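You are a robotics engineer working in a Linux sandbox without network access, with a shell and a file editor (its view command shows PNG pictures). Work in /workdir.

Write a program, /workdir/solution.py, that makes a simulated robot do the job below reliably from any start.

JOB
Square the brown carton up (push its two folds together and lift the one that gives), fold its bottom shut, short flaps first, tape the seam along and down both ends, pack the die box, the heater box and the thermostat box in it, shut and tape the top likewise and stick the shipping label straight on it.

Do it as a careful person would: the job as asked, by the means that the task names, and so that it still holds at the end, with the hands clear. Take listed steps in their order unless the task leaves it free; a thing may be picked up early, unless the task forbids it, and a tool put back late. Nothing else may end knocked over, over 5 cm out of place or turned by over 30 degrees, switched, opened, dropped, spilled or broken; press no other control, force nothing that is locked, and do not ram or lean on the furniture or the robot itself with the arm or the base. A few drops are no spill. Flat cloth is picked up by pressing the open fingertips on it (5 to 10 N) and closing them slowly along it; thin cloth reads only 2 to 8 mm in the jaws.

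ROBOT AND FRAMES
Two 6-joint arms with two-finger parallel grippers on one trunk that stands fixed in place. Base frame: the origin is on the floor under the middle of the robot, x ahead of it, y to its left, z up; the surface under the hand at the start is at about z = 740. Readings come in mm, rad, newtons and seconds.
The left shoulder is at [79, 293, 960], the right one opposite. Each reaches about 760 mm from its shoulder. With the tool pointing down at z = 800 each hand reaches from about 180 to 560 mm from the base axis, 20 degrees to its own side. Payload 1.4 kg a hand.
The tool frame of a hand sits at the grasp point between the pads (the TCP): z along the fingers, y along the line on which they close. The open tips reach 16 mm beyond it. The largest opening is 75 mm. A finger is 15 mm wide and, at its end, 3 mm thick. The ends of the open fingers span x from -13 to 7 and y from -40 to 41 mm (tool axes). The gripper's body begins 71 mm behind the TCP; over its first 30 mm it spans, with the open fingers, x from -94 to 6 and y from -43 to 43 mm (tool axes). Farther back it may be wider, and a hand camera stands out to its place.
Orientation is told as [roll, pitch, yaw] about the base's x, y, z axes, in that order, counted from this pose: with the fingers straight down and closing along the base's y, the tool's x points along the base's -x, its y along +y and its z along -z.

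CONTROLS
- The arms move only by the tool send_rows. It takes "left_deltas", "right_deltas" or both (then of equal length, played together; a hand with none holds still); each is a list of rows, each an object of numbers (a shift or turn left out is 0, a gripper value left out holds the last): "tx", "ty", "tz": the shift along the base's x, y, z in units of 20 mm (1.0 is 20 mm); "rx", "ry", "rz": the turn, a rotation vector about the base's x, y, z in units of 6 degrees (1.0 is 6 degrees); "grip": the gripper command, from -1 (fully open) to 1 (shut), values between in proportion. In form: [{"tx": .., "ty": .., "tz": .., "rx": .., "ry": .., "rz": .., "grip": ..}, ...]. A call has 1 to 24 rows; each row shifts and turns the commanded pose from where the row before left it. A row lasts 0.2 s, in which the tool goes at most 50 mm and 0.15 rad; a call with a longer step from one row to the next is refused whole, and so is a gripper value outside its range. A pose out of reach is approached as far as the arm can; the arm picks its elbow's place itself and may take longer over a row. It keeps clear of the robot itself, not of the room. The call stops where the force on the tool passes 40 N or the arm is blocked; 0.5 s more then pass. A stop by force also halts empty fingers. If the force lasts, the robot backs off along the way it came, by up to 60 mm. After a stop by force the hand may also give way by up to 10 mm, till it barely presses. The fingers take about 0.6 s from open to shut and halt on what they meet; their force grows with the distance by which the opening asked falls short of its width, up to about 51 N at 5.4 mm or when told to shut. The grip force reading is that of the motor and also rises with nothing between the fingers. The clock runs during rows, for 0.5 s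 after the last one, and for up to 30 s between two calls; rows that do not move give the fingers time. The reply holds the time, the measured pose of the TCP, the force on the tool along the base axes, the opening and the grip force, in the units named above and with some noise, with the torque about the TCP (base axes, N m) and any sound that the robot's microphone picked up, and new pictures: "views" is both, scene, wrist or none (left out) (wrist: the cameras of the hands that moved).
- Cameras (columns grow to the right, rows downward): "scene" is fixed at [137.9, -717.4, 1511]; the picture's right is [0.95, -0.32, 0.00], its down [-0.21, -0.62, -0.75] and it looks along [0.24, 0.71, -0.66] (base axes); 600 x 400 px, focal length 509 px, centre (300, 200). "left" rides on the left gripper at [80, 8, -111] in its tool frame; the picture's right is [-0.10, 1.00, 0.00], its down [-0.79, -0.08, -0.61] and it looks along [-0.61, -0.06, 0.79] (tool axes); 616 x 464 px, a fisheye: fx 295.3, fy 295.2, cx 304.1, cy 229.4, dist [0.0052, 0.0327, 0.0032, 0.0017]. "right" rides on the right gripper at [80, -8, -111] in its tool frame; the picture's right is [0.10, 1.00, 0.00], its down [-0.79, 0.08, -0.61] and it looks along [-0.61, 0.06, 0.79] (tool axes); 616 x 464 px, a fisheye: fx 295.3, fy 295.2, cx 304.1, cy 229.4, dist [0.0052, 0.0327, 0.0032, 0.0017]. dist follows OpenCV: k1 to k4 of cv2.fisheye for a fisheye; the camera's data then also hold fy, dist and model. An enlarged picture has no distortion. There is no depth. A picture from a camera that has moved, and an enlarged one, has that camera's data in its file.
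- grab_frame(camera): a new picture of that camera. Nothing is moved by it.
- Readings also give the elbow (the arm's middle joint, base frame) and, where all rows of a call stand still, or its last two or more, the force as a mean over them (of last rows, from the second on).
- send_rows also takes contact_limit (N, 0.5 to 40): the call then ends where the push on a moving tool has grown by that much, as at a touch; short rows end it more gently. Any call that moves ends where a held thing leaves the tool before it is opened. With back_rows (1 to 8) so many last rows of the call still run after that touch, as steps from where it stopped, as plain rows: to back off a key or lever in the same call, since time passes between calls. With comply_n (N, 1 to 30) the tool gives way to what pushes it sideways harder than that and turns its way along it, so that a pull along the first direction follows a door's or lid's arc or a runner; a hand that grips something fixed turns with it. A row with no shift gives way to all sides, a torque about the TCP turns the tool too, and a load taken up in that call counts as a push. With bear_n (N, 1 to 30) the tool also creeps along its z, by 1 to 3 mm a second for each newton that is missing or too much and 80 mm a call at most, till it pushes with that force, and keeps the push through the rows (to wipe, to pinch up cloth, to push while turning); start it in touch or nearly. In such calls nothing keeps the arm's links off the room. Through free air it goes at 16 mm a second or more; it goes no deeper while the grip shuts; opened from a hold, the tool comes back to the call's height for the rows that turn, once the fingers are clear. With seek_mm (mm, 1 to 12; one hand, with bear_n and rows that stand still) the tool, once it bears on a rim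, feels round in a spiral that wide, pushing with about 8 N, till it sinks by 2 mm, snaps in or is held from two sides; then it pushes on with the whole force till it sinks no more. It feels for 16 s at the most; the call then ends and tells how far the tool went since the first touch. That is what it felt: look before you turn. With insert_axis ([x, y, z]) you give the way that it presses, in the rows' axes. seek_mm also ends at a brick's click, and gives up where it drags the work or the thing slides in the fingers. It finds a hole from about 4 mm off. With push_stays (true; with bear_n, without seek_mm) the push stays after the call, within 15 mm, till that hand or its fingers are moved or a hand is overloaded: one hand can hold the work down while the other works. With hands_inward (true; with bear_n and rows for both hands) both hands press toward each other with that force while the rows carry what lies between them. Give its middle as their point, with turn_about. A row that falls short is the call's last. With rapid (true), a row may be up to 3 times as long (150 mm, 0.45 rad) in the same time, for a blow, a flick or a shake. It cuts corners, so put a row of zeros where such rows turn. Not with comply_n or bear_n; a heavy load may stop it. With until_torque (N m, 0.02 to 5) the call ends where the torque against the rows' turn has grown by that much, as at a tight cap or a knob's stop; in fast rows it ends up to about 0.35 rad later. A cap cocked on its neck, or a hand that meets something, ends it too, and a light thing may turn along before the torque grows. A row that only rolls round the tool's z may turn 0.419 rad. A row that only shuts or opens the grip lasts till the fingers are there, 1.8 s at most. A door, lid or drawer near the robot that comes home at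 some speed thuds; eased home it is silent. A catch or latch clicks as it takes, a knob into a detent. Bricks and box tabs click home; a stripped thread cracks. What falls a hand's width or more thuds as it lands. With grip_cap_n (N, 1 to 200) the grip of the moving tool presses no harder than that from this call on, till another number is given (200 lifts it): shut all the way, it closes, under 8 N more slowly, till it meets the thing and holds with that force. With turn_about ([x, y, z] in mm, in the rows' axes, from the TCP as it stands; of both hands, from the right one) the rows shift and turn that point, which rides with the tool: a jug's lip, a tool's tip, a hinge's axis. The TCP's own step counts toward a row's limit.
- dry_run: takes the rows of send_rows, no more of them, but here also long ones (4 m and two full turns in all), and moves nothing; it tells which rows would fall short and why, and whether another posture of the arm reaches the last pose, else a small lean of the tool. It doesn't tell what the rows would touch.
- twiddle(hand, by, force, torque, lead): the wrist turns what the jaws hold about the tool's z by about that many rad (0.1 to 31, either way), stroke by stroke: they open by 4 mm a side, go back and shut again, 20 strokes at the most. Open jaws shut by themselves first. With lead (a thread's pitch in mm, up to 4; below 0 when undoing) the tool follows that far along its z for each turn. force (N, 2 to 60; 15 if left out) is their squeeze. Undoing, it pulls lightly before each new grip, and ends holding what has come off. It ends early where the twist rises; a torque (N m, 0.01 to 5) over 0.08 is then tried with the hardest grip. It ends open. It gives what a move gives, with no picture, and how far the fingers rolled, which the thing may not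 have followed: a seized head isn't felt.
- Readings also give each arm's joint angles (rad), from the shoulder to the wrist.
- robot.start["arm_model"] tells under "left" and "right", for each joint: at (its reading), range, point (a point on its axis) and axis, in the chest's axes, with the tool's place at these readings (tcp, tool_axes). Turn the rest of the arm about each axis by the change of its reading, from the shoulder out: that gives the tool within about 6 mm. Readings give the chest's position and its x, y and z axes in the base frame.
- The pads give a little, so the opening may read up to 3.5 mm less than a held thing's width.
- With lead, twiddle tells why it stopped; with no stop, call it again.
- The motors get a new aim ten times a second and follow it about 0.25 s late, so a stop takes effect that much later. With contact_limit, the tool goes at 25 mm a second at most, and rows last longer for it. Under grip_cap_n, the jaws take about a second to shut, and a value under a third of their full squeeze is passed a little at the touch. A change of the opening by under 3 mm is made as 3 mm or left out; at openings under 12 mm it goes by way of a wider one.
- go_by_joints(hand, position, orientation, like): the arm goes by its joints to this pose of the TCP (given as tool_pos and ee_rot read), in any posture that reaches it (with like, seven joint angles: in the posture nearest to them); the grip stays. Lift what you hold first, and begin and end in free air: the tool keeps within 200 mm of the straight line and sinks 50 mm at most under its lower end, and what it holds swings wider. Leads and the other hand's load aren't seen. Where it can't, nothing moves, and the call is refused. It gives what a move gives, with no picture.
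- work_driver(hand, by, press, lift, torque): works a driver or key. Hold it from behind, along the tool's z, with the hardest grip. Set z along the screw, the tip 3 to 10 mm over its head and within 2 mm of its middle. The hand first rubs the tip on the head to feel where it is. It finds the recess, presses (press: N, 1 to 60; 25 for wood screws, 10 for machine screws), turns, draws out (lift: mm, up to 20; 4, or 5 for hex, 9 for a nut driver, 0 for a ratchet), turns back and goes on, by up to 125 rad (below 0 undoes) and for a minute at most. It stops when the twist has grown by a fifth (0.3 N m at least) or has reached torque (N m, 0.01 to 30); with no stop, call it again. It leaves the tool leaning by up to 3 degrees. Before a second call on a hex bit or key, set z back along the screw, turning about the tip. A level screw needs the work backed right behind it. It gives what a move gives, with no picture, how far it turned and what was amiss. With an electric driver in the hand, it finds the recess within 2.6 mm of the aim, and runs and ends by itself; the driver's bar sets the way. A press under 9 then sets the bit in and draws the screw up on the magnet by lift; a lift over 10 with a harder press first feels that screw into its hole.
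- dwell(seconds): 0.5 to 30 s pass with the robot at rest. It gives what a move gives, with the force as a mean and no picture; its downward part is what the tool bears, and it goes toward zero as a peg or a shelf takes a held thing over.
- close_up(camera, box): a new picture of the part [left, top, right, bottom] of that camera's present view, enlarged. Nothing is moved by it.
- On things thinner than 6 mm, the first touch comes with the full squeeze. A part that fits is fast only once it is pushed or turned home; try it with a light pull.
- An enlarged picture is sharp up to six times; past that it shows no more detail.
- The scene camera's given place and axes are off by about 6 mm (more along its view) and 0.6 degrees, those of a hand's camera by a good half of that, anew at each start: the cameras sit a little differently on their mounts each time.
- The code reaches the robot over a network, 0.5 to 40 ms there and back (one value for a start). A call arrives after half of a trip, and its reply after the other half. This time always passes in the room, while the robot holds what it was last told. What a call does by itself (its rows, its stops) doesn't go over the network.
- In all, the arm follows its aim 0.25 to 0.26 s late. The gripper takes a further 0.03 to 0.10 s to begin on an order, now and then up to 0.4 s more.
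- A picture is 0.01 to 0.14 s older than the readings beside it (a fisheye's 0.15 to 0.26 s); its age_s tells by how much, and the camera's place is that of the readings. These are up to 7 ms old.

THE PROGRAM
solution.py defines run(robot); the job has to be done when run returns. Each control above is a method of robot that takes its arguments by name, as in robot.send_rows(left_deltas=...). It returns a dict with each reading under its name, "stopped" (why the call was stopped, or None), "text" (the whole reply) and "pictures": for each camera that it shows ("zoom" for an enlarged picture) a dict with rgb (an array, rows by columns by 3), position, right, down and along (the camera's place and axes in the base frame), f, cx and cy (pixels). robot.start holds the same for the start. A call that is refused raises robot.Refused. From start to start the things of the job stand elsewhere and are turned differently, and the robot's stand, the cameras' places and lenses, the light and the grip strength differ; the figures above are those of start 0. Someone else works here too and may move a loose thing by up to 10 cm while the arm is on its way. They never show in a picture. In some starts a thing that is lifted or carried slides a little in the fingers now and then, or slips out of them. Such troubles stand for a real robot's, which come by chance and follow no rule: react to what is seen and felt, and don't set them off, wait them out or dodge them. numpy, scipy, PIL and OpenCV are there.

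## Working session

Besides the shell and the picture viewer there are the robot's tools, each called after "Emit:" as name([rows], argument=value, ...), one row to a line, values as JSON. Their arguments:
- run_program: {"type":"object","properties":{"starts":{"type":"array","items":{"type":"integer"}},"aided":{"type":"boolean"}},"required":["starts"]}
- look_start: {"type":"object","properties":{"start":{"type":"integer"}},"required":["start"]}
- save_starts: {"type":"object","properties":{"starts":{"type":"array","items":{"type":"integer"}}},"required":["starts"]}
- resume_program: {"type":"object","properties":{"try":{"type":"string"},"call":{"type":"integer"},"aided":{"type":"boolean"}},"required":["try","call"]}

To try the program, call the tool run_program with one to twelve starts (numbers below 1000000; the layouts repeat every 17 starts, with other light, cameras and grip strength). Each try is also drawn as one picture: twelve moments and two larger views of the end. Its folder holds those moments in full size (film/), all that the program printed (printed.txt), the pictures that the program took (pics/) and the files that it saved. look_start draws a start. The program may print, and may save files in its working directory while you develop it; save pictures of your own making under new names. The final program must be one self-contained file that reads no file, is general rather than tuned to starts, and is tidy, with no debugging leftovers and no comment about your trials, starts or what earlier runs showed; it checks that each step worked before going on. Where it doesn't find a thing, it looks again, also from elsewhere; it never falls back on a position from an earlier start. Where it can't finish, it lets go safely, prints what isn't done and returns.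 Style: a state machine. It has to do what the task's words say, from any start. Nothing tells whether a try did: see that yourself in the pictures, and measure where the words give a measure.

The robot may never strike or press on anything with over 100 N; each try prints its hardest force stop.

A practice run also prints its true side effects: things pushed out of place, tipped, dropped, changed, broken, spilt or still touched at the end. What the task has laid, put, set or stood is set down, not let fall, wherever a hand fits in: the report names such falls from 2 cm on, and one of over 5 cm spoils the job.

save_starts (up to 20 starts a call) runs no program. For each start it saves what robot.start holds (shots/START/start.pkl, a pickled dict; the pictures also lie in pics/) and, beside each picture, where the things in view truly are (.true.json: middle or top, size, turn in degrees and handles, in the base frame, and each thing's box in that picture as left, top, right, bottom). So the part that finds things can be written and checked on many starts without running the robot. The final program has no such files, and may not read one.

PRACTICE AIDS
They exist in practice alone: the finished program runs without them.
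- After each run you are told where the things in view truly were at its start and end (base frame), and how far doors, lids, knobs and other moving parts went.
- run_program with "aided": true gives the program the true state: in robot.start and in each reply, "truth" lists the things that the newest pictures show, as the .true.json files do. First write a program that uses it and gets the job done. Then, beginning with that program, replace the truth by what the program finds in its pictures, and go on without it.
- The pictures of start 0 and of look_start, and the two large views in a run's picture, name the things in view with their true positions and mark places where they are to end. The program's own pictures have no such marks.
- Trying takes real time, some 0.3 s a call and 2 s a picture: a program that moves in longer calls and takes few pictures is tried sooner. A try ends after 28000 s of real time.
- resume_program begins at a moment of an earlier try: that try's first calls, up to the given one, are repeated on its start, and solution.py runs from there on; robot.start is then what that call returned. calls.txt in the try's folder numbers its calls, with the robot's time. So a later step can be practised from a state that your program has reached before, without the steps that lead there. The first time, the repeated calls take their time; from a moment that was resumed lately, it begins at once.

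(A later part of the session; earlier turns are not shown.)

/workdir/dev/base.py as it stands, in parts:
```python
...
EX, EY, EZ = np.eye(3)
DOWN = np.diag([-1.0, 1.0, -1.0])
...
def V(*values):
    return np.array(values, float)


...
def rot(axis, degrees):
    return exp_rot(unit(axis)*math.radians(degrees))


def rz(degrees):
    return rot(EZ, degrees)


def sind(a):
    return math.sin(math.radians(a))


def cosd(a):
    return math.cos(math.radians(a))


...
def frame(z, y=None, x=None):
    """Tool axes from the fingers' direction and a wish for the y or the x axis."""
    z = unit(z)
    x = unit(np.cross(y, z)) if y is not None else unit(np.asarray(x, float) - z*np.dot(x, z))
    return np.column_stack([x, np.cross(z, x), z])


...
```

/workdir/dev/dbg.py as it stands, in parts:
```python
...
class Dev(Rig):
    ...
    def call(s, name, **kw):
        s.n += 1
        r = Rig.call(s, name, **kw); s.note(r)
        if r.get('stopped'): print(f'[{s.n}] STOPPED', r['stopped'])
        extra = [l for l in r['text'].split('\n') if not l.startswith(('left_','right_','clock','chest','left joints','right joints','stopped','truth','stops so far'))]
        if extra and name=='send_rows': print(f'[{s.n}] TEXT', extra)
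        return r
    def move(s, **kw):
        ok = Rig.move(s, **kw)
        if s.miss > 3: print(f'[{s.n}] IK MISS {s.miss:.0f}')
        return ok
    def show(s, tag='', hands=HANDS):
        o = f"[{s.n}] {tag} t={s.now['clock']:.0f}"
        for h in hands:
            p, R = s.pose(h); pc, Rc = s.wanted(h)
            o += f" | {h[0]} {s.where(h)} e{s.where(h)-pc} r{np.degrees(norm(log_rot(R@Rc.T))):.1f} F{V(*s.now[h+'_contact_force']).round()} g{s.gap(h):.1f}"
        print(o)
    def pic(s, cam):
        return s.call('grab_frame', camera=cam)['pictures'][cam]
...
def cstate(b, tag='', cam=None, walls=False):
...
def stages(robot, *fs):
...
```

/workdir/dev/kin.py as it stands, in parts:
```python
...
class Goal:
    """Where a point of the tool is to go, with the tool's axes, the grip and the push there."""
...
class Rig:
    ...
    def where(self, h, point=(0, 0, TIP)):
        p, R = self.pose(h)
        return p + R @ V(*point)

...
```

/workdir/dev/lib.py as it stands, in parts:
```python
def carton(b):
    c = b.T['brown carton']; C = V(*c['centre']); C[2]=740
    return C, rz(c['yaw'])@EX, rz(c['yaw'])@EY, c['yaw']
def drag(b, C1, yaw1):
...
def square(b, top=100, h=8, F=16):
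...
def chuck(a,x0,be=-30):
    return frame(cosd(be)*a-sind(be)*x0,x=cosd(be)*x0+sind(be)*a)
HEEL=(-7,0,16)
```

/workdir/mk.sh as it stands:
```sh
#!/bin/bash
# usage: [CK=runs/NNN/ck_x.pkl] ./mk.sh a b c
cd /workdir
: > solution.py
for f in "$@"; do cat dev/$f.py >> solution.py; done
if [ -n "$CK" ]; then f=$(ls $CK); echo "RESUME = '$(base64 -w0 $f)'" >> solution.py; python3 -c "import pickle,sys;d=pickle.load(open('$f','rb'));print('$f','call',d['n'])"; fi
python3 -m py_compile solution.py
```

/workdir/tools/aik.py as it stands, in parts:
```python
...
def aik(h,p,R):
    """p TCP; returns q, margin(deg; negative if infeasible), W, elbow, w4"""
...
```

Emit:
run_program(starts=[7], aided=true)

```text
start 7: the program ran to its end; ended at 61 s after 62 calls; force stops 0; side effects: none; picture: runs/026_start7/film.png
truly, at the start (base frame, mm): brown carton middle [395.0, -84.0, 742.0], turned -103.0 degrees; die box middle [309.0, 111.0, 760.0], turned -2.0 degrees; brown carton inside top [351.0, -74.0, 813.0], turned -103.0 degrees; heater box middle [246.0, 216.0, 758.0], turned -96.0 degrees; thermostat box middle [367.0, 236.0, 759.0], turned -125.0 degrees; shipping label middle [493.0, 194.0, 815.0], turned -114.0 degrees; label feeder middle [517.0, 184.0, 777.0], turned -114.0 degrees; brown carton left bottom flap middle [321.0, -36.0, 748.0], turned to 0.0 degrees (shut 90.0, open 0.0); brown carton front bottom flap middle [310.0, -65.0, 742.0], turned to 0.0 degrees (shut 90.0, open 0.0); brown carton left wall middle [401.0, -55.0, 748.0], turned to 2.0 degrees (shut 90.0, open 0.0); brown carton back bottom flap middle [280.0, -201.0, 751.0], turned to 0.0 degrees (shut 90.0, open 0.0); brown carton back wall middle [364.0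, -220.0, 751.0], turned to 178.0 degrees (shut 90.0, open 0.0); brown carton left top flap middle [482.0, -73.0, 748.0], turned to 0.0 degrees (shut 90.0, open 0.0); brown carton front top flap middle [479.0, -103.0, 742.0], turned to 0.0 degrees (shut 90.0, open 0.0); brown carton back top flap middle [448.0, -239.0, 751.0], turned to 0.0 degrees (shut 90.0, open 0.0); leaflet middle [675.0, -159.0, 873.0], turned -77.0 degrees
truly, at the end (base frame, mm): brown carton middle [372.0, -13.0, 742.0], turned -80.0 degrees; die box middle [304.0, 115.0, 760.0], turned -1.0 degrees; brown carton inside top [328.0, -21.0, 813.0], turned -80.0 degrees; heater box middle [246.0, 216.0, 758.0], turned -96.0 degrees; thermostat box middle [367.0, 236.0, 759.0], turned -125.0 degrees; shipping label middle [493.0, 194.0, 815.0], turned -114.0 degrees; brown carton left wall middle [364.0, 34.0, 791.0], turned to 40.9 degrees (shut 90.0, open 0.0); brown carton left top flap middle [445.0, 48.0, 791.0], turned to 0.0 degrees (shut 90.0, open 0.0); brown carton left bottom flap middle [283.0, 21.0, 791.0], turned to 0.0 degrees (shut 90.0, open 0.0); brown carton right wall middle [398.0, -165.0, 788.0], turned to 40.9 degrees (shut 90.0, open 0.0); brown carton right bottom flap middle [317.0, -179.0, 788.0], turned to -0.0 degrees (shut 90.0, open 0.0); brown carton front top flap middle [457.0, 1.0, 742.0], turned to 0.2 degrees (shut 90.0, open 0.0); brown carton back wall middle [390.0, -117.0, 837.0], turned to 139.1 degrees (shut 90.0, open 0.0); brown carton right top flap middle [480.0, -151.0, 788.0], turned to -0.0 degrees (shut 90.0, open 0.0); brown carton front bottom flap middle [287.0, -28.0, 742.0], turned to 0.0 degrees (shut 90.0, open 0.0); brown carton back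 bottom flap middle [305.0, -132.0, 837.0], turned to 0.0 degrees (shut 90.0, open 0.0)
truly, parts that move: brown carton left bottom flap turns from 90 (shut) to 0 (open) degrees: 0 at the start, 0 to 0 on the way, 0 at the end; brown carton front bottom flap turns from 90 (shut) to 0 (open) degrees: 0 at the start, 0 to 0 on the way, 0 at the end; brown carton left wall turns from 90 (shut) to 0 (open) degrees: 2 at the start, 2 to 109 on the way, 40.9 at the end; brown carton back bottom flap turns from 90 (shut) to 0 (open) degrees: 0 at the start, 0 to 0 on the way, 0 at the end; brown carton back wall turns from 90 (shut) to 0 (open) degrees: 178 at the start, 71 to 178 on the way, 139.1 at the end; brown carton left top flap turns from 90 (shut) to 0 (open) degrees: 0 at the start, 0 to 0 on the way, 0 at the end; brown carton front top flap turns from 90 (shut) to 0 (open) degrees: 0 at the start, 0 to 0.3 on the way, 0.2 at the end; brown carton back top flap turns from 90 (shut) to 0 (open) degrees: 0 at the start, 0 to 0 on the way, 0 at the end
738.5] e[-1.5  2.   2.5] r0.3 F[-1.  1. 13.] g0.0 | r [ 409.3 -296.1  858.5] e[ 1.9 -5.9 -0.9] r1.8 F[ 3. -5.  1.] g0.0
[32]  C[390.0, -113.0, 744.0] yaw-84.0 tilt1 kw=130 lw=50 rw=50
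[34] a85 chord 258.6 t=34 | l [376.8 -11.4 738.5] e[-1.5  2.   2.5] r0.3 F[-0.  2. 13.] g0.0 | r [ 401.8 -223.4  884.5] e[ 0.3 -1.   0.3] r1.0 F[ 3. -2.  0.] g0.0
[35]  C[390.0, -113.0, 743.0] yaw-84.0 tilt0 kw=94 lw=86 rw=86
[36] a108 chord 209.4 t=36 | l [376.2 -11.8 738.6] e[-2.   1.6  2.6] r0.9 F[ 0.  2. 10.] g0.0 | r [ 394.6 -166.6  878.4] e[-2.   0.5  0.6] r0.7 F[ 4. -2.  0.] g0.0
[37]  C[389.0, -111.0, 744.0] yaw-84.0 tilt1 kw=71 lw=109 rw=109
[41] free C[389.0, -111.0, 742.0] yaw-84.0 tilt0 kw=130 fb=0 ft=0 lb=0 lt=0 lw=50 rb=-0 rt=-0 rw=50
== CK opened call 41
[45]  C[390.0, -108.0, 742.0] yaw-83.0 tilt0 kw=130 lw=50 rw=50
[46] touch t=50 | l [385.8  -2.3 811.2] e[3.7 1.4 1.4] r1.2 F[-1.  5.  2.] g74.6 | r [ 402.2 -211.3  809.3] e[  3.8 -10.8  -4.7] r2.8 F[ 3. -5. -2.] g0.0
[47]  C[395.0, -76.0, 752.0] yaw-81.0 tilt6 kw=131 lw=49 rw=49
[48] squeeze t=51 | l [383.9  -7.  814.5] e[ 1.8 -3.3  4.7] r1.3 F[-2. 11.  1.] g74.6 | r [ 398.8 -208.6  813.6] e[-0.8  3.9 -0.4] r0.9 F[-2. -8.  1.] g0.0
[49]  C[394.0, -76.0, 755.0] yaw-81.0 tilt8 kw=134 lw=46 rw=46
== CK clamp call 49
[50] psi45 t=52 | l [370.5 -30.8 849.8] e[-11.5 -27.2  25.1] r7.6 F[-1.  1. -2.] g74.6 | r [ 395.4 -192.3  842.5] e[-4.2 20.1 13.5] r4.2 F[ 1. -1. -2.] g0.0
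[51]  C[387.0, -76.0, 776.0] yaw-78.0 tilt20 kw=141 lw=39 rw=39
[52] psi45 t=53 | l [370.2 -37.1 895. ] e[-11.8 -33.5  40.3] r11.0 F[ 0.  1. -3.] g74.6 | r [ 390.5 -187.8  872.3] e[-9.2 24.6 13.3] r5.8 F[-0. -1. -2.] g0.0
[53]  C[382.0, -71.0, 782.0] yaw-79.0 tilt24 kw=139 lw=41 rw=41
[54] psi15 t=55 | l [377.7 -44.  931.1] e[ -1.6 -40.1  47.9] r13.7 F[ 0. -0. -1.] g74.6 | r [ 390.3 -186.8  904.5] e[-9.3 25.7 15.5] r6.4 F[-0. -1. -1.] g0.0
[55]  C[371.0, -23.0, 761.0] yaw-81.0 tilt11 kw=129 lw=51 rw=51
[56] psi-45 t=57 | l [374.5 -30.  900.7] e[  1.1 -25.5  16. ] r9.0 F[-4.  0.  0.] g74.6 | r [ 389.2 -186.3  906.1] e[-10.4  26.1  17.1] r6.6 F[ 1. -1. -1.] g0.0
[57]  C[371.0, -21.0, 742.0] yaw-81.0 tilt0 kw=137 lw=43
[58] psi-45 t=59 | l [373.5 -30.8 877. ] e[ -0.  -26.3  22.3] r8.1 F[0. 1. 1.] g74.6 | r [ 387.7 -185.7  875.1] e[-11.9  26.7  16. ] r6.9 F[0. 0. 1.] g0.0
[59]  C[371.0, -21.0, 742.0] yaw-81.0 tilt0 kw=137 lw=43
[62] free C[372.0, -13.0, 742.0] yaw-80.0 tilt0 kb=0 kw=139 fb=0 ft=0 lb=0 lt=0 lw=41 rb=-0 rt=-0 rw=41
== CK turned call 62
```

```bash
cd /workdir && cat > dev/e12.py <<'E'
def opened(b,S):
    b.move(left=Goal(V(330,250,950)),right=Goal(V(330,-350,950)))
    b.pic('scene')
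    drag(b,V(385,-125,740),-85)
    C,u,v,H,L=square(b,90)
    S.update(H=H,L=L,u=u,v=v)
def clamp(b,S):
    H,L,u,v=[S[k] for k in 'H L u v'.split()]
    b.move(left=[Goal(L-10*u+10*EZ),Goal(L-90*u+90*EZ)],speed=80); cstate(b,'left off',cam='scene',walls=True)
    for a in (105,120):
        b.move(right=Goal(H+140*(cosd(a)*u+sind(a)*EZ)),speed=60); cstate(b,f'a{a}',cam='scene',walls=True)
    b.call('dwell',seconds=3)
    b.move(right=[Goal(H+140*(cosd(a)*u+sind(a)*EZ)) for a in (105,88)],speed=60); cstate(b,f'back',cam='scene',walls=True)
    C,u,v,yaw=carton(b)
    M=C+74*EZ
    RL=chuck(u,sind(45)*v-cosd(45)*EZ); RR=rot(v,45)@rz(yaw+90)@DOWN
    b.move(left=Goal(M-135*u+10*EZ,RL,-1,point=HEEL))
    b.move(left=Goal(M-106*u,point=HEEL),right=[Goal(M+105*u+55*EZ,RR),Goal(M+105*u)],speed=50); b.show('touch'); cstate(b,cam='scene',walls=True)
    F=12
    b.move(left=Goal(M-100*u,point=HEEL),right=Goal(M+96*u),speed=50); b.show('touch'); cstate(b,cam='scene',walls=True)
    b.move(left=[Goal(M-104*u,push=F*k*u,point=HEEL) for k in (0.4,0.7,1)], right=[Goal(M+102*u,push=-F*k*u) for k in (0.4,0.7,1)],speed=50); b.show('squeeze'); cstate(b,cam='scene',walls=True)
    S.update(M=M,u=u,v=v,F=F)
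def turned(b,S):
    M,u,v,F=[S[k] for k in 'M u v F'.split()]
    def go(M,psi,**kw):
        b.move(left=Goal(M-104*u,chuck(u,sind(psi)*v-cosd(psi)*EZ),push=F*u,point=HEEL), right=Goal(M+102*u,push=-F*u),**kw); b.show(f'psi{psi}'); cstate(b,cam='scene',walls=True)
    go(M+15*EZ,45,speed=40);go(M+45*EZ,45,speed=60); go(M+75*EZ,15,speed=60,turn=30); go(M+75*EZ,-45,turn=30); go(M+45*EZ,-45,speed=40)
    M=M+45*EZ
    b.move(left=Goal(M-104*u,point=HEEL), right=Goal(M+104*u),speed=50)
    b.move(left=Goal(M-150*u,point=HEEL), right=Goal(M+150*u),speed=80); cstate(b,'free',cam='scene')
def run(robot): stages(robot,opened,clamp,turned)
E
./mk.sh base kin cam dbg lib e12
```

```text
(no output)
```

Emit:
run_program(starts=[7], aided=true)

```text
start 7: the program ran to its end; ended at 65 s after 66 calls; force stops 0; side effects: none; picture: runs/027_start7/film.png
truly, at the start (base frame, mm): brown carton middle [395.0, -84.0, 742.0], turned -103.0 degrees; die box middle [309.0, 111.0, 760.0], turned -2.0 degrees; brown carton inside top [351.0, -74.0, 813.0], turned -103.0 degrees; heater box middle [246.0, 216.0, 758.0], turned -96.0 degrees; thermostat box middle [367.0, 236.0, 759.0], turned -125.0 degrees; shipping label middle [493.0, 194.0, 815.0], turned -114.0 degrees; label feeder middle [517.0, 184.0, 777.0], turned -114.0 degrees; brown carton left bottom flap middle [321.0, -36.0, 748.0], turned to 0.0 degrees (shut 90.0, open 0.0); brown carton front bottom flap middle [310.0, -65.0, 742.0], turned to 0.0 degrees (shut 90.0, open 0.0); brown carton left wall middle [401.0, -55.0, 748.0], turned to 2.0 degrees (shut 90.0, open 0.0); brown carton back bottom flap middle [280.0, -201.0, 751.0], turned to 0.0 degrees (shut 90.0, open 0.0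); brown carton back wall middle [364.0, -220.0, 751.0], turned to 178.0 degrees (shut 90.0, open 0.0); brown carton left top flap middle [482.0, -73.0, 748.0], turned to 0.0 degrees (shut 90.0, open 0.0); brown carton front top flap middle [479.0, -103.0, 742.0], turned to 0.0 degrees (shut 90.0, open 0.0); brown carton back top flap middle [448.0, -239.0, 751.0], turned to 0.0 degrees (shut 90.0, open 0.0); leaflet middle [675.0, -159.0, 873.0], turned -77.0 degrees
truly, at the end (base frame, mm): brown carton middle [376.0, -42.0, 742.0], turned -88.0 degrees; die box middle [310.0, 110.0, 760.0], turned -2.0 degrees; brown carton inside top [331.0, -43.0, 813.0], turned -88.0 degrees; heater box middle [246.0, 216.0, 758.0], turned -96.0 degrees; thermostat box middle [367.0, 236.0, 759.0], turned -125.0 degrees; shipping label middle [493.0, 194.0, 815.0], turned -114.0 degrees; brown carton back wall middle [380.0, -165.0, 810.0], turned to 152.4 degrees (shut 90.0, open 0.0); brown carton right wall middle [381.0, -204.0, 774.0], turned to 27.6 degrees (shut 90.0, open 0.0); brown carton back top flap middle [466.0, -162.0, 810.0], turned to 0.0 degrees (shut 90.0, open 0.0); brown carton back bottom flap middle [294.0, -168.0, 810.0], turned to 0.0 degrees (shut 90.0, open 0.0); brown carton right top flap middle [464.0, -201.0, 774.0], turned to -0.0 degrees (shut 90.0, open 0.0); brown carton right bottom flap middle [299.0, -207.0, 774.0], turned to -0.0 degrees (shut 90.0, open 0.0); brown carton left wall middle [374.0, -3.0, 778.0], turned to 27.6 degrees (shut 90.0, open 0.0); brown carton left top flap middle [457.0, 0.0, 778.0], turned to 0.1 degrees (shut 90.0, open 0.0); brown carton left bottom flap middle [292.0, -6.0, 778.0], turned to 0.1 degrees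 (shut 90.0, open 0.0); label feeder middle [517.0, 184.0, 777.0], turned -114.0 degrees
truly, parts that move: brown carton left bottom flap turns from 90 (shut) to 0 (open) degrees: 0 at the start, 0 to 0.1 on the way, 0.1 at the end; brown carton front bottom flap turns from 90 (shut) to 0 (open) degrees: 0 at the start, 0 to 0.7 on the way, 0.7 at the end; brown carton left wall turns from 90 (shut) to 0 (open) degrees: 2 at the start, 2 to 91.1 on the way, 27.6 at the end; brown carton back bottom flap turns from 90 (shut) to 0 (open) degrees: 0 at the start, 0 to 0 on the way, 0 at the end; brown carton back wall turns from 90 (shut) to 0 (open) degrees: 178 at the start, 88.9 to 178 on the way, 152.4 at the end; brown carton left top flap turns from 90 (shut) to 0 (open) degrees: 0 at the start, 0 to 0.1 on the way, 0.1 at the end; brown carton front top flap turns from 90 (shut) to 0 (open) degrees: 0 at the start, 0 to 0.8 on the way, 0.8 at the end; brown carton back top flap turns from 90 (shut) to 0 (open) degrees: 0 at the start, 0 to 0 on the way, 0 at the end
 2. 13.] g0.0 | r [ 397.5 -221.6  884.4] e[-0.9 -1.6  0.2] r0.7 F[ 4. -3.  1.] g0.0
[35]  C[389.0, -111.0, 743.0] yaw-83.0 tilt0 kw=95 lw=85 rw=85
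[36] a90 chord 248.1 t=36 | l [375.5  -8.9 739.2] e[-2.8  2.5  3.2] r1.2 F[ 1.  1. 10.] g0.0 | r [ 396.3 -208.5  885.1] e[-1.1 -0.6  0.3] r0.5 F[ 3. -2.  1.] g0.0
[37]  C[389.0, -111.0, 743.0] yaw-84.0 tilt1 kw=89 lw=91 rw=91
== CK opened call 37
[39] left off C[376.0, -47.0, 742.0] yaw-88.0 tilt0 kw=147 lw=33
[41] a105 C[376.0, -47.0, 742.0] yaw-88.0 tilt0 kw=147 lw=33
[43] a120 C[376.0, -47.0, 742.0] yaw-88.0 tilt0 kw=147 lw=33
[46] back C[376.0, -47.0, 742.0] yaw-88.0 tilt0 kw=147 lw=33 rw=33
[48] touch t=53 | l [378.7  63.8 809. ] e[ 2.3  1.2 -0.7] r0.2 F[-1.  1.  2.] g74.6 | r [ 375.5 -150.8  813.3] e[-4.2  1.1 -0.7] r1.2 F[-0. -1.  2.] g0.0
[49]  C[376.0, -44.0, 742.0] yaw-88.0 tilt0 kw=152 lw=28
[50] touch t=54 | l [378.9  57.6 809.4] e[ 2.3  1.  -0.3] r0.1 F[-1.  2.  2.] g74.6 | r [ 376.  -143.2  812.6] e[-3.4 -0.3 -1.4] r0.7 F[ 2. -1. -1.] g0.0
[51]  C[376.0, -42.0, 742.0] yaw-88.0 tilt0 kw=152 lw=28
[52] squeeze t=55 | l [359.8  30.5 829.8] e[-16.7 -30.1  20.1] r10.1 F[ 0.  1. -1.] g74.6 | r [ 368.4 -120.   832.6] e[-11.1  28.9  18.6] r8.6 F[-2. -1.  0.] g0.0
[53]  C[376.0, -42.0, 742.0] yaw-88.0 tilt0 kw=152 lw=28
== CK clamp call 53
[54] psi45 t=56 | l [363.9  26.9 857.2] e[-12.6 -33.6  32.5] r11.7 F[ 1. -0. -3.] g74.6 | r [ 376.8 -117.7  856.2] e[-2.8 31.3 27.2] r9.2 F[-0. -0. -2.] g0.0
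[55]  C[376.0, -42.0, 742.0] yaw-88.0 tilt0 kw=152 lw=28
[56] psi45 t=58 | l [362.3  27.2 889.8] e[-14.2 -33.4  35.1] r12.1 F[-0.  0. -2.] g74.6 | r [ 375.4 -117.7  885.1] e[-4.2 31.3 26.1] r9.2 F[-1. -0. -2.] g0.0
[57]  C[376.0, -42.0, 742.0] yaw-88.0 tilt0 kw=152 lw=28
[58] psi15 t=59 | l [364.6  26.6 910.5] e[ -9.2 -33.8  27.4] r11.2 F[-3. -1.  0.] g74.6 | r [ 374.3 -118.   913.8] e[-5.2 31.  24.8] r9.2 F[ 1. -0. -1.] g0.0
[59]  C[376.0, -42.0, 742.0] yaw-88.0 tilt0 kw=152 lw=28
[60] psi-45 t=62 | l [370.3  30.7 901.3] e[  2.4 -29.6  16.6] r8.1 F[-4. -1. -0.] g74.6 | r [ 374.4 -117.6  914.5] e[-5.1 31.4 25.5] r9.2 F[ 0. -0. -2.] g0.0
[61]  C[376.0, -42.0, 742.0] yaw-88.0 tilt0 kw=152 lw=28
[62] psi-45 t=63 | l [368.7  30.4 875.2] e[  0.8 -29.9  20.5] r8.3 F[0. 0. 1.] g74.6 | r [ 370.5 -117.6  880.6] e[-9.1 31.4 21.6] r9.5 F[ 1. -0.  0.] g0.0
[63]  C[376.0, -42.0, 742.0] yaw-88.0 tilt0 kw=152 lw=28
[66] free C[376.0, -42.0, 742.0] yaw-88.0 tilt0 kb=0 kt=0 kw=152 fb=1 ft=1 lb=0 lt=0 lw=28 rb=-0
== CK turned call 66
```

```bash
cd /workdir
cat > dev/e12.py <<'E'
def opened(b,S): pass
def over(b,S):
    H,L,u,v=[S[k] for k in 'H L u v'.split()]
    C,u,v,yaw=carton(b); R0=rz(yaw+90)@DOWN
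    P=b.where('right'); K=P+3*EZ-3*u   # the corner
    def tip(K,t,s=18):
        R=rot(v,t)@R0; n=rot(v,t-17)@u; d=rot(v,t-17)@(-EZ)
        return Goal(K+s*d+2*n,R)
    b.move(right=[tip(K,20,8),tip(K,0,14),tip(K-4*EZ,-25,20)],speed=40); b.show('rolled'); cstate(b,'rolled',cam='scene',walls=True)
    H=K-144*EZ
    b.move(left=[Goal(L-10*u+10*EZ),Goal(L-90*u+90*EZ),Goal(L-160*u+150*EZ)],speed=80); cstate(b,'left off',cam='scene',walls=True)
    for a in (105,120,135,148):
        b.move(right=tip(H+140*(cosd(a)*u+sind(a)*EZ),-25,20),speed=60); b.show(); cstate(b,f'a{a}',cam='scene',walls=True)
    b.move(right=[tip(H+144*(cosd(a)*u+sind(a)*EZ),-25,20) for a in (135,120,105,90,75)],speed=60); cstate(b,f'back',cam='scene',walls=True)
    b.move(right=Goal(H+60*u+190*EZ)); cstate(b,'free',cam='scene',walls=True)
    b.call('dwell',seconds=10); cstate(b,'later',cam='scene',walls=True)
def run(robot): stages(robot,opened,over)
E
CK=runs/027*/ck_opened.pkl ./mk.sh base kin cam dbg lib e12
```

```text
runs/027_start7/ck_opened.pkl call 37
```

Emit:
resume_program(try="027_start7", call=37, aided=true)

```text
start 7: the program ran to its end; ended at 63 s after 18 calls; force stops 1, the hardest at 40 N; side effects: none; picture: runs/028_start7/film.png
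truly, at the start (base frame, mm): brown carton middle [395.0, -84.0, 742.0], turned -103.0 degrees; die box middle [309.0, 111.0, 760.0], turned -2.0 degrees; brown carton inside top [351.0, -74.0, 813.0], turned -103.0 degrees; heater box middle [246.0, 216.0, 758.0], turned -96.0 degrees; thermostat box middle [367.0, 236.0, 759.0], turned -125.0 degrees; shipping label middle [493.0, 194.0, 815.0], turned -114.0 degrees; label feeder middle [517.0, 184.0, 777.0], turned -114.0 degrees; brown carton left bottom flap middle [321.0, -36.0, 748.0], turned to 0.0 degrees (shut 90.0, open 0.0); brown carton front bottom flap middle [310.0, -65.0, 742.0], turned to 0.0 degrees (shut 90.0, open 0.0); brown carton left wall middle [401.0, -55.0, 748.0], turned to 2.0 degrees (shut 90.0, open 0.0); brown carton back bottom flap middle [280.0, -201.0, 751.0], turned to 0.0 degrees (shut 90.0, open 0.0); brown carton back wall middle [364.0, -220.0, 751.0], turned to 178.0 degrees (shut 90.0, open 0.0); brown carton left top flap middle [482.0, -73.0, 748.0], turned to 0.0 degrees (shut 90.0, open 0.0); brown carton front top flap middle [479.0, -103.0, 742.0], turned to 0.0 degrees (shut 90.0, open 0.0); brown carton back top flap middle [448.0, -239.0, 751.0], turned to 0.0 degrees (shut 90.0, open 0.0); leaflet middle [675.0, -159.0, 873.0], turned -77.0 degrees
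truly, at the end (base frame, mm): brown carton middle [388.0, -133.0, 742.0], turned -83.0 degrees; die box middle [309.0, 111.0, 760.0], turned -2.0 degrees; brown carton inside top [344.0, -138.0, 813.0], turned -83.0 degrees; heater box middle [246.0, 216.0, 758.0], turned -96.0 degrees; thermostat box middle [367.0, 236.0, 759.0], turned -125.0 degrees; shipping label middle [493.0, 194.0, 815.0], turned -114.0 degrees; brown carton back wall middle [392.0, -160.0, 883.0], turned to 101.4 degrees (shut 90.0, open 0.0); brown carton right wall middle [402.0, -248.0, 812.0], turned to 78.6 degrees (shut 90.0, open 0.0); brown carton back top flap middle [477.0, -150.0, 883.0], turned to -0.0 degrees (shut 90.0, open 0.0); brown carton back bottom flap middle [306.0, -170.0, 883.0], turned to 0.0 degrees (shut 90.0, open 0.0); brown carton right top flap middle [484.0, -238.0, 812.0], turned to 0.0 degrees (shut 90.0, open 0.0); brown carton right bottom flap middle [320.0, -257.0, 812.0], turned to -0.0 degrees (shut 90.0, open 0.0); label feeder middle [517.0, 184.0, 777.0], turned -114.0 degrees; brown carton left wall middle [378.0, -45.0, 813.0], turned to 78.6 degrees (shut 90.0, open 0.0); brown carton left top flap middle [460.0, -36.0, 813.0], turned to 0.0 degrees (shut 90.0, open 0.0); brown carton left bottom flap middle [296.0, -55.0, 813.0], turned to 0.0 degrees (shut 90.0, open 0.0)
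truly, parts that move: brown carton left bottom flap turns from 90 (shut) to 0 (open) degrees: 0 at the start, 0 to 0 on the way, 0 at the end; brown carton front bottom flap turns from 90 (shut) to 0 (open) degrees: 0 at the start, 0 to 0 on the way, 0 at the end; brown carton left wall turns from 90 (shut) to 0 (open) degrees: 2 at the start, 2 to 135 on the way, 78.6 at the end; brown carton back bottom flap turns from 90 (shut) to 0 (open) degrees: 0 at the start, 0 to 0 on the way, 0 at the end; brown carton back wall turns from 90 (shut) to 0 (open) degrees: 178 at the start, 45 to 178 on the way, 101.4 at the end; brown carton left top flap turns from 90 (shut) to 0 (open) degrees: 0 at the start, 0 to 0 on the way, 0 at the end; brown carton front top flap turns from 90 (shut) to 0 (open) degrees: 0 at the start, 0 to 0.1 on the way, 0.1 at the end; brown carton back top flap turns from 90 (shut) to 0 (open) degrees: 0 at the start, 0 to 0 on the way, -0 at the end
[38] rolled t=38 | l [375.3  -9.5 739.4] e[-2.9  1.9  3.4] r1.2 F[ 0.  1. 10.] g0.0 | r [ 399.6 -230.   883. ] e[ 2.  -9.7 12.5] r2.4 F[-2. -4.  4.] g0.0
[39] rolled C[389.0, -111.0, 743.0] yaw-83.0 tilt1 kw=96 lw=84 rw=84
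[41] left off C[389.0, -111.0, 742.0] yaw-83.0 tilt0 kw=98 lw=82 rw=82
[42]  t=43 | l [358.  150.3 891.1] e[-1.  -0.4  2.4] r0.4 F[ 0. -0. -2.] g0.0 | r [ 395.1 -197.7  883.7] e[  1.4 -13.5  17.9] r4.0 F[-2. -3.  8.] g0.0
[43] a105 C[389.0, -111.0, 742.0] yaw-83.0 tilt0 kw=84 lw=96 rw=96
[44]  t=44 | l [358.1 150.3 891.2] e[-0.9 -0.4  2.5] r0.4 F[ 1. -1. -1.] g0.0 | r [ 390.2 -153.7  871.4] e[-0.  -3.1 19.6] r2.0 F[-0.  0.  6.] g0.0
[45] a120 C[389.0, -111.0, 742.0] yaw-83.0 tilt0 kw=64 lw=116 rw=116
[46] STOPPED stopped in row 3 (right hand): the force on the tool passed its limit at 40 N (the readings are from after the stop); the commanded pose is now the measured one
[46]  t=46 | l [358. 150. 891.] e[-1.  -0.7  2.3] r0.5 F[-0.  0.  0.] g0.0 | r [ 382.6 -130.2  847.4] e[0. 0. 0.] r0.0 F[0. 2. 1.] g0.0
[47] a135 C[386.0, -124.0, 742.0] yaw-83.0 tilt0 kw=45 lw=135 rw=135
[48]  t=47 | l [358.  150.  890.9] e[-1.  -0.7  2.2] r0.5 F[-0. -0.  0.] g0.0 | r [ 382.5 -125.1  844.5] e[ -2.7 -22.9  39.7] r5.3 F[-2. -5. 15.] g0.0
[49] a148 C[387.0, -124.0, 742.0] yaw-83.0 tilt0 kw=45 lw=135 rw=135
[51] back C[388.0, -133.0, 742.0] yaw-83.0 tilt0 kw=101 lw=79 rw=79
[53] free C[388.0, -133.0, 742.0] yaw-83.0 tilt0 kw=101 lw=79 rw=79
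[55] later C[388.0, -133.0, 742.0] yaw-83.0 tilt0 kw=101 lw=79 rw=79
== CK over call 55
```

```bash
cd /workdir
cat > dev/e12.py <<'E'
def over(b,S): pass
def clamp(b,S):
    C,u,v,yaw=carton(b)
    M=C+74*EZ+7*u
    RL=chuck(u,sind(45)*v-cosd(45)*EZ); RR=rot(v,50)@rz(yaw+90)@DOWN
    b.move(left=Goal(M-135*u+10*EZ,RL,-1,point=HEEL),right=[Goal(M+150*u+100*EZ,RR),Goal(M+140*u,RR)])
    b.move(left=Goal(M-120*u,point=HEEL),right=Goal(M+125*u),settle=2); b.show('near')
    F=12
    b.move(left=Goal(M-96*u,point=HEEL),right=Goal(M+96*u),speed=40); b.show('touch'); cstate(b,cam='scene',walls=True)
    b.move(left=[Goal(M-104*u,push=F*k*u,point=HEEL) for k in (0.4,0.7,1)], right=[Goal(M+102*u,push=-F*k*u) for k in (0.4,0.7,1)],speed=50); b.show('squeeze'); cstate(b,cam='scene',walls=True)
    S.update(M=M,u=u,v=v,F=F)
def turned(b,S):
    M,u,v,F=[S[k] for k in 'M u v F'.split()]
    def go(M,psi,**kw):
        b.move(left=Goal(M-104*u,chuck(u,sind(psi)*v-cosd(psi)*EZ),push=F*u,point=HEEL), right=Goal(M+102*u,push=-F*u),**kw); b.show(f'psi{psi}'); cstate(b,cam='scene',walls=True)
    go(M+15*EZ,45,speed=40);go(M+45*EZ,45,speed=60); go(M+75*EZ,15,speed=60,turn=30); go(M+75*EZ,-45,turn=30); go(M+45*EZ,-45,speed=40)
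    M=M+45*EZ
    b.move(left=Goal(M-104*u,point=HEEL), right=Goal(M+104*u),speed=50)
    b.move(left=Goal(M-150*u,point=HEEL), right=Goal(M+150*u),speed=80); cstate(b,'free',cam='scene')
def run(robot): stages(robot,over,clamp,turned)
E
CK=runs/028*/ck_over.pkl ./mk.sh base kin cam dbg lib e12; tail -3 runs/028*/calls.txt
```

```text
runs/028_start7/ck_over.pkl call 55
53 52.6 s grab_frame
54 63.1 s dwell
55 63.1 s grab_frame
```

Emit:
resume_program(try="028_start7", call=55, aided=true)

```text
start 7: the program ran to its end; ended at 84 s after 22 calls; force stops 1, the hardest at 40 N; side effects: sc carton back top is still touched; picture: runs/029_start7/film.png
truly, at the start (base frame, mm): brown carton middle [395.0, -84.0, 742.0], turned -103.0 degrees; die box middle [309.0, 111.0, 760.0], turned -2.0 degrees; brown carton inside top [351.0, -74.0, 813.0], turned -103.0 degrees; heater box middle [246.0, 216.0, 758.0], turned -96.0 degrees; thermostat box middle [367.0, 236.0, 759.0], turned -125.0 degrees; shipping label middle [493.0, 194.0, 815.0], turned -114.0 degrees; label feeder middle [517.0, 184.0, 777.0], turned -114.0 degrees; brown carton left bottom flap middle [321.0, -36.0, 748.0], turned to 0.0 degrees (shut 90.0, open 0.0); brown carton front bottom flap middle [310.0, -65.0, 742.0], turned to 0.0 degrees (shut 90.0, open 0.0); brown carton left wall middle [401.0, -55.0, 748.0], turned to 2.0 degrees (shut 90.0, open 0.0); brown carton back bottom flap middle [280.0, -201.0, 751.0], turned to 0.0 degrees (shut 90.0, open 0.0); brown carton back wall middle [364.0, -220.0, 751.0], turned to 178.0 degrees (shut 90.0, open 0.0); brown carton left top flap middle [482.0, -73.0, 748.0], turned to 0.0 degrees (shut 90.0, open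 0.0); brown carton front top flap middle [479.0, -103.0, 742.0], turned to 0.0 degrees (shut 90.0, open 0.0); brown carton back top flap middle [448.0, -239.0, 751.0], turned to 0.0 degrees (shut 90.0, open 0.0); leaflet middle [675.0, -159.0, 873.0], turned -77.0 degrees
truly, at the end (base frame, mm): brown carton middle [301.0, 3.0, 742.0], turned -63.0 degrees; die box middle [294.0, 142.0, 760.0], turned 24.0 degrees; brown carton inside top [262.0, -17.0, 814.0], turned -63.0 degrees; heater box middle [246.0, 216.0, 758.0], turned -96.0 degrees; thermostat box middle [367.0, 236.0, 759.0], turned -125.0 degrees; shipping label middle [493.0, 194.0, 815.0], turned -114.0 degrees; brown carton left top flap middle [354.0, 81.0, 787.0], turned to 1.7 degrees (shut 90.0, open 0.0); brown carton back top flap middle [428.0, -55.0, 830.0], turned to 3.0 degrees (shut 90.0, open 0.0); brown carton left wall middle [280.0, 44.0, 789.0], turned to 38.2 degrees (shut 90.0, open 0.0); brown carton front top flap middle [378.0, 42.0, 742.0], turned to 0.5 degrees (shut 90.0, open 0.0); brown carton back wall middle [352.0, -95.0, 832.0], turned to 141.9 degrees (shut 90.0, open 0.0); brown carton right top flap middle [446.0, -98.0, 785.0], turned to -0.7 degrees (shut 90.0, open 0.0); brown carton right wall middle [373.0, -136.0, 786.0], turned to 38.1 degrees (shut 90.0, open 0.0); brown carton left bottom flap middle [207.0, 7.0, 789.0], turned to 0.0 degrees (shut 90.0, open 0.0); brown carton right bottom flap middle [299.0, -173.0, 786.0], turned to 0.0 degrees (shut 90.0, open 0.0); brown carton back bottom flap middle [275.0, -134.0, 833.0], turned to 0.1 degrees (shut 90.0, open 0.0)
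truly, parts that move: brown carton left bottom flap turns from 90 (shut) to 0 (open) degrees: 0 at the start, 0 to 0 on the way, 0 at the end; brown carton front bottom flap turns from 90 (shut) to 0 (open) degrees: 0 at the start, 0 to 0.5 on the way, 0.5 at the end; brown carton left wall turns from 90 (shut) to 0 (open) degrees: 2 at the start, 2 to 135 on the way, 38.2 at the end; brown carton back bottom flap turns from 90 (shut) to 0 (open) degrees: 0 at the start, 0 to 0.1 on the way, 0.1 at the end; brown carton back wall turns from 90 (shut) to 0 (open) degrees: 178 at the start, 45 to 178 on the way, 141.9 at the end; brown carton left top flap turns from 90 (shut) to 0 (open) degrees: 0 at the start, 0 to 2 on the way, 1.7 at the end; brown carton front top flap turns from 90 (shut) to 0 (open) degrees: 0 at the start, 0 to 0.5 on the way, 0.5 at the end; brown carton back top flap turns from 90 (shut) to 0 (open) degrees: 0 at the start, 0 to 4.2 on the way, 3 at the end
[56] IK MISS 8
[60] near t=71 | l [379.8 -14.6 803.5] e[ 1.8  2.2 -6.2] r1.4 F[-1. -1. -2.] g74.6 | r [ 400.9 -263.1  812.9] e[-3.1  0.9 -1.1] r0.8 F[ 1. -1. -1.] g0.0
[61] touch t=72 | l [382.  -29.4 792. ] e[  1.   11.3 -17.7] r3.0 F[-1.  3.  2.] g74.6 | r [ 402.7 -239.3  813.6] e[ 2.2 -4.1 -0.4] r1.1 F[ 3. -3. -1.] g0.0
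[62]  C[389.0, -132.0, 742.0] yaw-82.0 tilt0 kw=95 lw=85 rw=85
[63] squeeze t=74 | l [378.5 -34.8 807.9] e[-1.5 -2.  -1.9] r1.6 F[-0.  8. -3.] g74.6 | r [ 398.7 -235.6  815.3] e[-2.5  5.6  1.3] r1.4 F[-2. -8.  1.] g0.0
[64]  C[391.0, -139.0, 742.0] yaw-83.0 tilt0 kw=88 lw=92 rw=92
== CK clamp call 64
[65] psi45 t=75 | l [378.2 -36.1 825.3] e[-1.8 -3.3  0.6] r1.9 F[-1.  8. -2.] g74.6 | r [ 402.2 -236.2  834.7] e[1.  5.  5.7] r0.8 F[  2. -10.  -2.] g0.0
[66]  C[392.0, -138.0, 751.0] yaw-82.0 tilt5 kw=94 lw=86 rw=86
[67] psi45 t=76 | l [365.2 -55.2 874.1] e[-14.8 -22.4  19.4] r8.2 F[-1.  1. -4.] g74.6 | r [ 395.4 -214.7  874.4] e[-5.9 26.5 15.4] r6.0 F[ 1. -2. -1.] g0.0
[68]  C[386.0, -124.0, 805.0] yaw-67.0 tilt33 kw=128 lw=52 rw=52
[69] psi15 t=78 | l [373.4 -64.7 924.6] e[ -3.9 -31.7  41.5] r11.8 F[-1.  0. -2.] g74.6 | r [ 392.3 -210.5  910.2] e[-8.9 30.7 21.2] r7.6 F[-1. -1. -1.] g0.0
[70]  C[340.0, -70.0, 742.0] yaw-59.0 tilt0 kw=108 lw=72 rw=72
[71] psi-45 t=80 | l [381.4 -53.  907.8] e[  9.9 -19.3  23.1] r11.0 F[-3. -0.  4.] g74.6 | r [ 392.3 -209.7  911.6] e[-9.  31.4 22.6] r7.8 F[ 1. -1. -2.] g0.0
[72]  C[334.0, -69.0, 742.0] yaw-59.0 tilt0 kw=109 lw=71 rw=71
[73] psi-45 t=82 | l [386.3 -60.1 897.6] e[ 14.8 -26.4  42.9] r15.3 F[ 2. -1.  5.] g74.6 | r [ 390.5 -209.3  877.2] e[-10.7  31.9  18.2] r8.6 F[ 1. -1.  1.] g0.0
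[74]  C[331.0, -69.0, 743.0] yaw-59.0 tilt1 kw=116 lw=64 rw=64
[77] free C[301.0, 3.0, 742.0] yaw-63.0 tilt0 kb=0 kt=3 kw=142 ft=0 lb=0 lt=2 lw=38 rb=0 rt=-1 rw=38
== CK turned call 77
```

```bash
cd /workdir && ls runs/029_start7/pics/*.png | tail -12; cat > tools/crop.py <<'E'
#!/usr/bin/env python3
import sys,glob
from PIL import Image, ImageDraw
# usage: crop.py run cols width l,t,r,b idx...   (idx: python indices into the run's non-start pictures, or a:b)
run=glob.glob(f'/workdir/runs/{sys.argv[1]}*')[0]; cols=int(sys.argv[2]); w=int(sys.argv[3]); box=None if sys.argv[4]=='-' else [int(v) for v in sys.argv[4].split(',')]
fs=[f for f in sorted(glob.glob(run+'/pics/*.png')) if '/000_' not in f]; sel=[]
for a in sys.argv[5:]:
    if ':' in a: sel+=fs[slice(*[int(x) if x else None for x in a.split(':')])]
    else: sel.append(fs[int(a)])
ims=[Image.open(f).convert('RGB') for f in sel]
ims=[i.crop(box) if box and 'scene' in f else i for i,f in zip(ims,sel)]
ims=[i.resize((w,int(i.height*w/i.width)),Image.LANCZOS) for i in ims]
h=max(i.height for i in ims); rows=(len(ims)+cols-1)//cols
W=Image.new('RGB',(cols*w,rows*h))
for k,(i,f) in enumerate(zip(ims,sel)):
    d=ImageDraw.Draw(i); d.rectangle([0,0,70,12],fill=(0,0,0)); d.text((2,0),f.split('/')[-1][:-4],fill=(255,255,0)); W.paste(i,((k%cols)*w,(k//cols)*h))
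W.save('/tmp/m.png')
E
python3 tools/crop.py 029 2 600 130,70,450,350 -9:-5
python3 - <<'E'
exec(open('/workdir/tools/aik.py').read())
def chuck(a,x0,be=-30):
    return frame(cosd(be)*a-sind(be)*x0,x=cosd(be)*x0+sind(be)*a)
u=rz(-83)@EX; v=rz(-83)@EY
for z,psi in ((814,45),(829,45),(859,45),(889,15),(889,-45),(859,-45)):
    R=chuck(u,sind(psi)*v-cosd(psi)*EZ); p=V(378,-33,z)-R@V(-7,0,16)
    q,m,W,el,w4=aik('left',p,R); print(z,psi,np.degrees(q),m,W)
E
```

```text
runs/029_start7/pics/068_scene.png
runs/029_start7/pics/076_scene.png
runs/029_start7/pics/078_scene.png
runs/029_start7/pics/080_scene.png
runs/029_start7/pics/082_scene.png
runs/029_start7/pics/084_scene.png
runs/029_start7/pics/086_scene.png
runs/029_start7/pics/088_scene.png
runs/029_start7/pics/091_scene.png
814 45 [ 43.7  35.6 145.7 -69.7  74.1 -55.3] [129.2  82.4  29.3  18.3  72.1  62.7] [274.5  94.8 901.1]
829 45 [ 43.7  31.4 146.1 -65.9  74.1 -55.3] [129.2  86.6  28.9  22.1  72.1  62.7] [274.5  94.8 916.1]
859 45 [ 43.7  23.1 146.2 -57.7  74.1 -55.3] [129.2  94.9  28.8  30.3  72.1  62.7] [274.5  94.8 946.1]
889 15 [ 36.4  14.  130.8 -19.8  57.3 -37.9] [136.6 102.   44.1  68.2  55.3  80. ] [ 329.4  101.5 1008. ]
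889 -45 [ 25.4  37.2  96.8  20.9  23.  -13.9] [147.6  80.8  68.   67.1  21.  104. ] [447.5 116.  976.1]
859 -45 [ 25.4  40.8  98.6  15.6  23.  -13.9] [147.6  77.2  69.8  72.4  21.  104. ] [447.5 116.  946.1]
```

View /tmp/m.png

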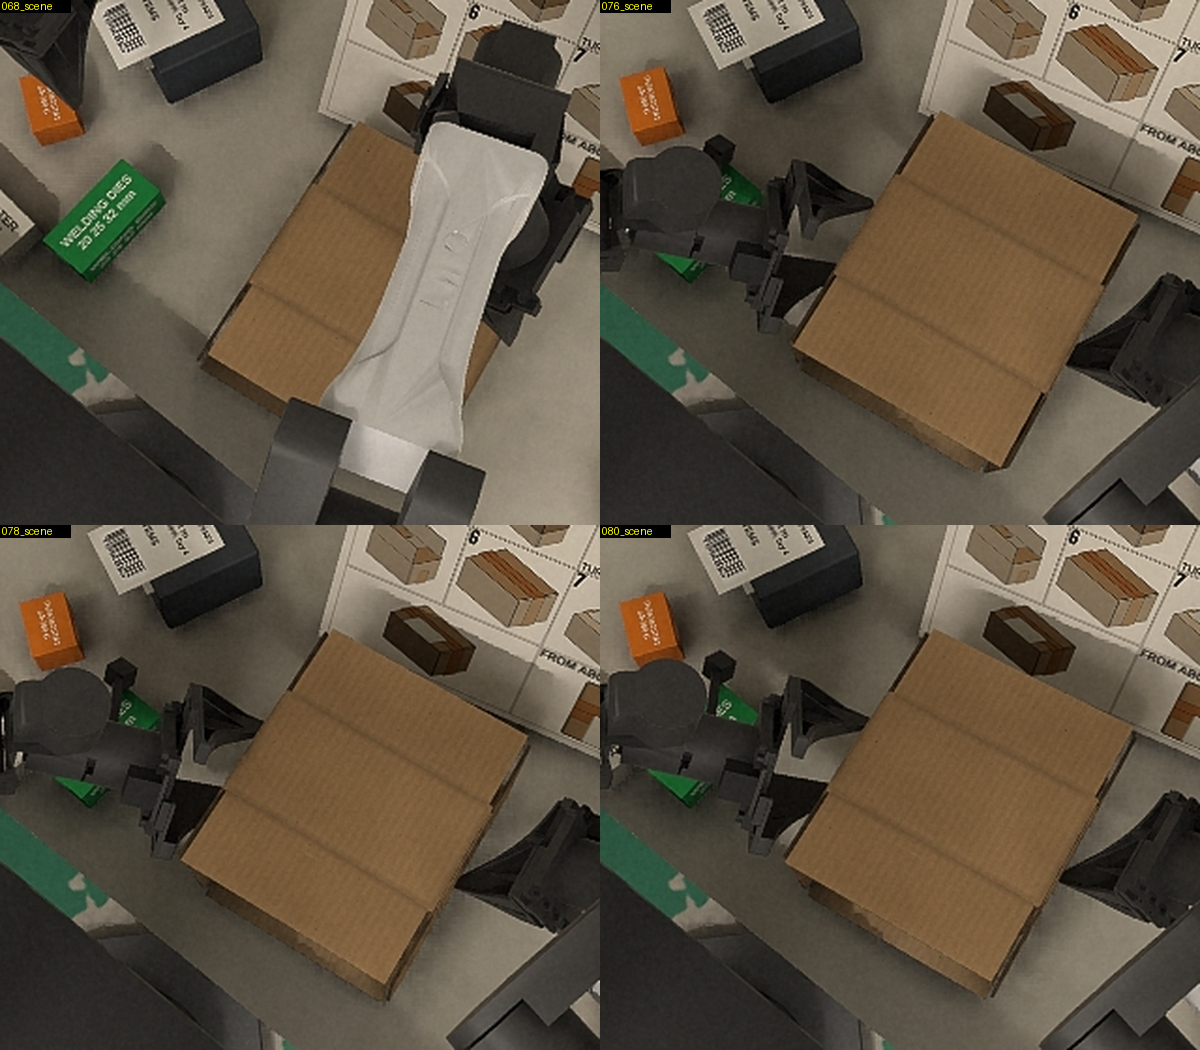

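```bash
cd /workdir && cat >> dev/dbg.py <<'E'
def cfull(b, tag='', cam='scene'):
    if cam: b.pic(cam)
    o=[]
    for t in b.newest:
        n=t['name'].replace('brown carton ','')
        if 'carton' in t['name'] and n!='inside':
            o.append((''.join(w[0] if w!='back' else 'k' for w in n.split()[:2]))+str([int(x) for x in t['centre']]).replace(' ','')+(f"={t['now']:.0f}" if 'now' in t else f"y{t['yaw']:.0f}t{t['tilt']}"))
    print(f'[{b.n}]',tag,' '.join(sorted(o)))
E
cat > dev/e12.py <<'E'
def clamp(b,S): pass
def probe(b,S):
    M,u,v,F=[S[k] for k in 'M u v F'.split()]
    def go(M,psi,**kw):
        b.move(left=Goal(M-104*u,chuck(u,sind(psi)*v-cosd(psi)*EZ),push=F*u,point=HEEL), right=Goal(M+102*u,push=-F*u),**kw); b.show(f'psi{psi}'); cfull(b)
    b.pic('left'); b.pic('right'); cfull(b)
    b.call('dwell',seconds=4); b.show(); cfull(b)
    for z in (5,10,15,20):
        go(M+z*EZ,45,speed=40); b.pic('left')
    b.call('dwell',seconds=2); b.show(); cfull(b)
def run(robot): stages(robot,clamp,probe)
E
CK=runs/029*/ck_clamp.pkl ./mk.sh base kin cam dbg lib e12
```

```text
runs/029_start7/ck_clamp.pkl call 64
```

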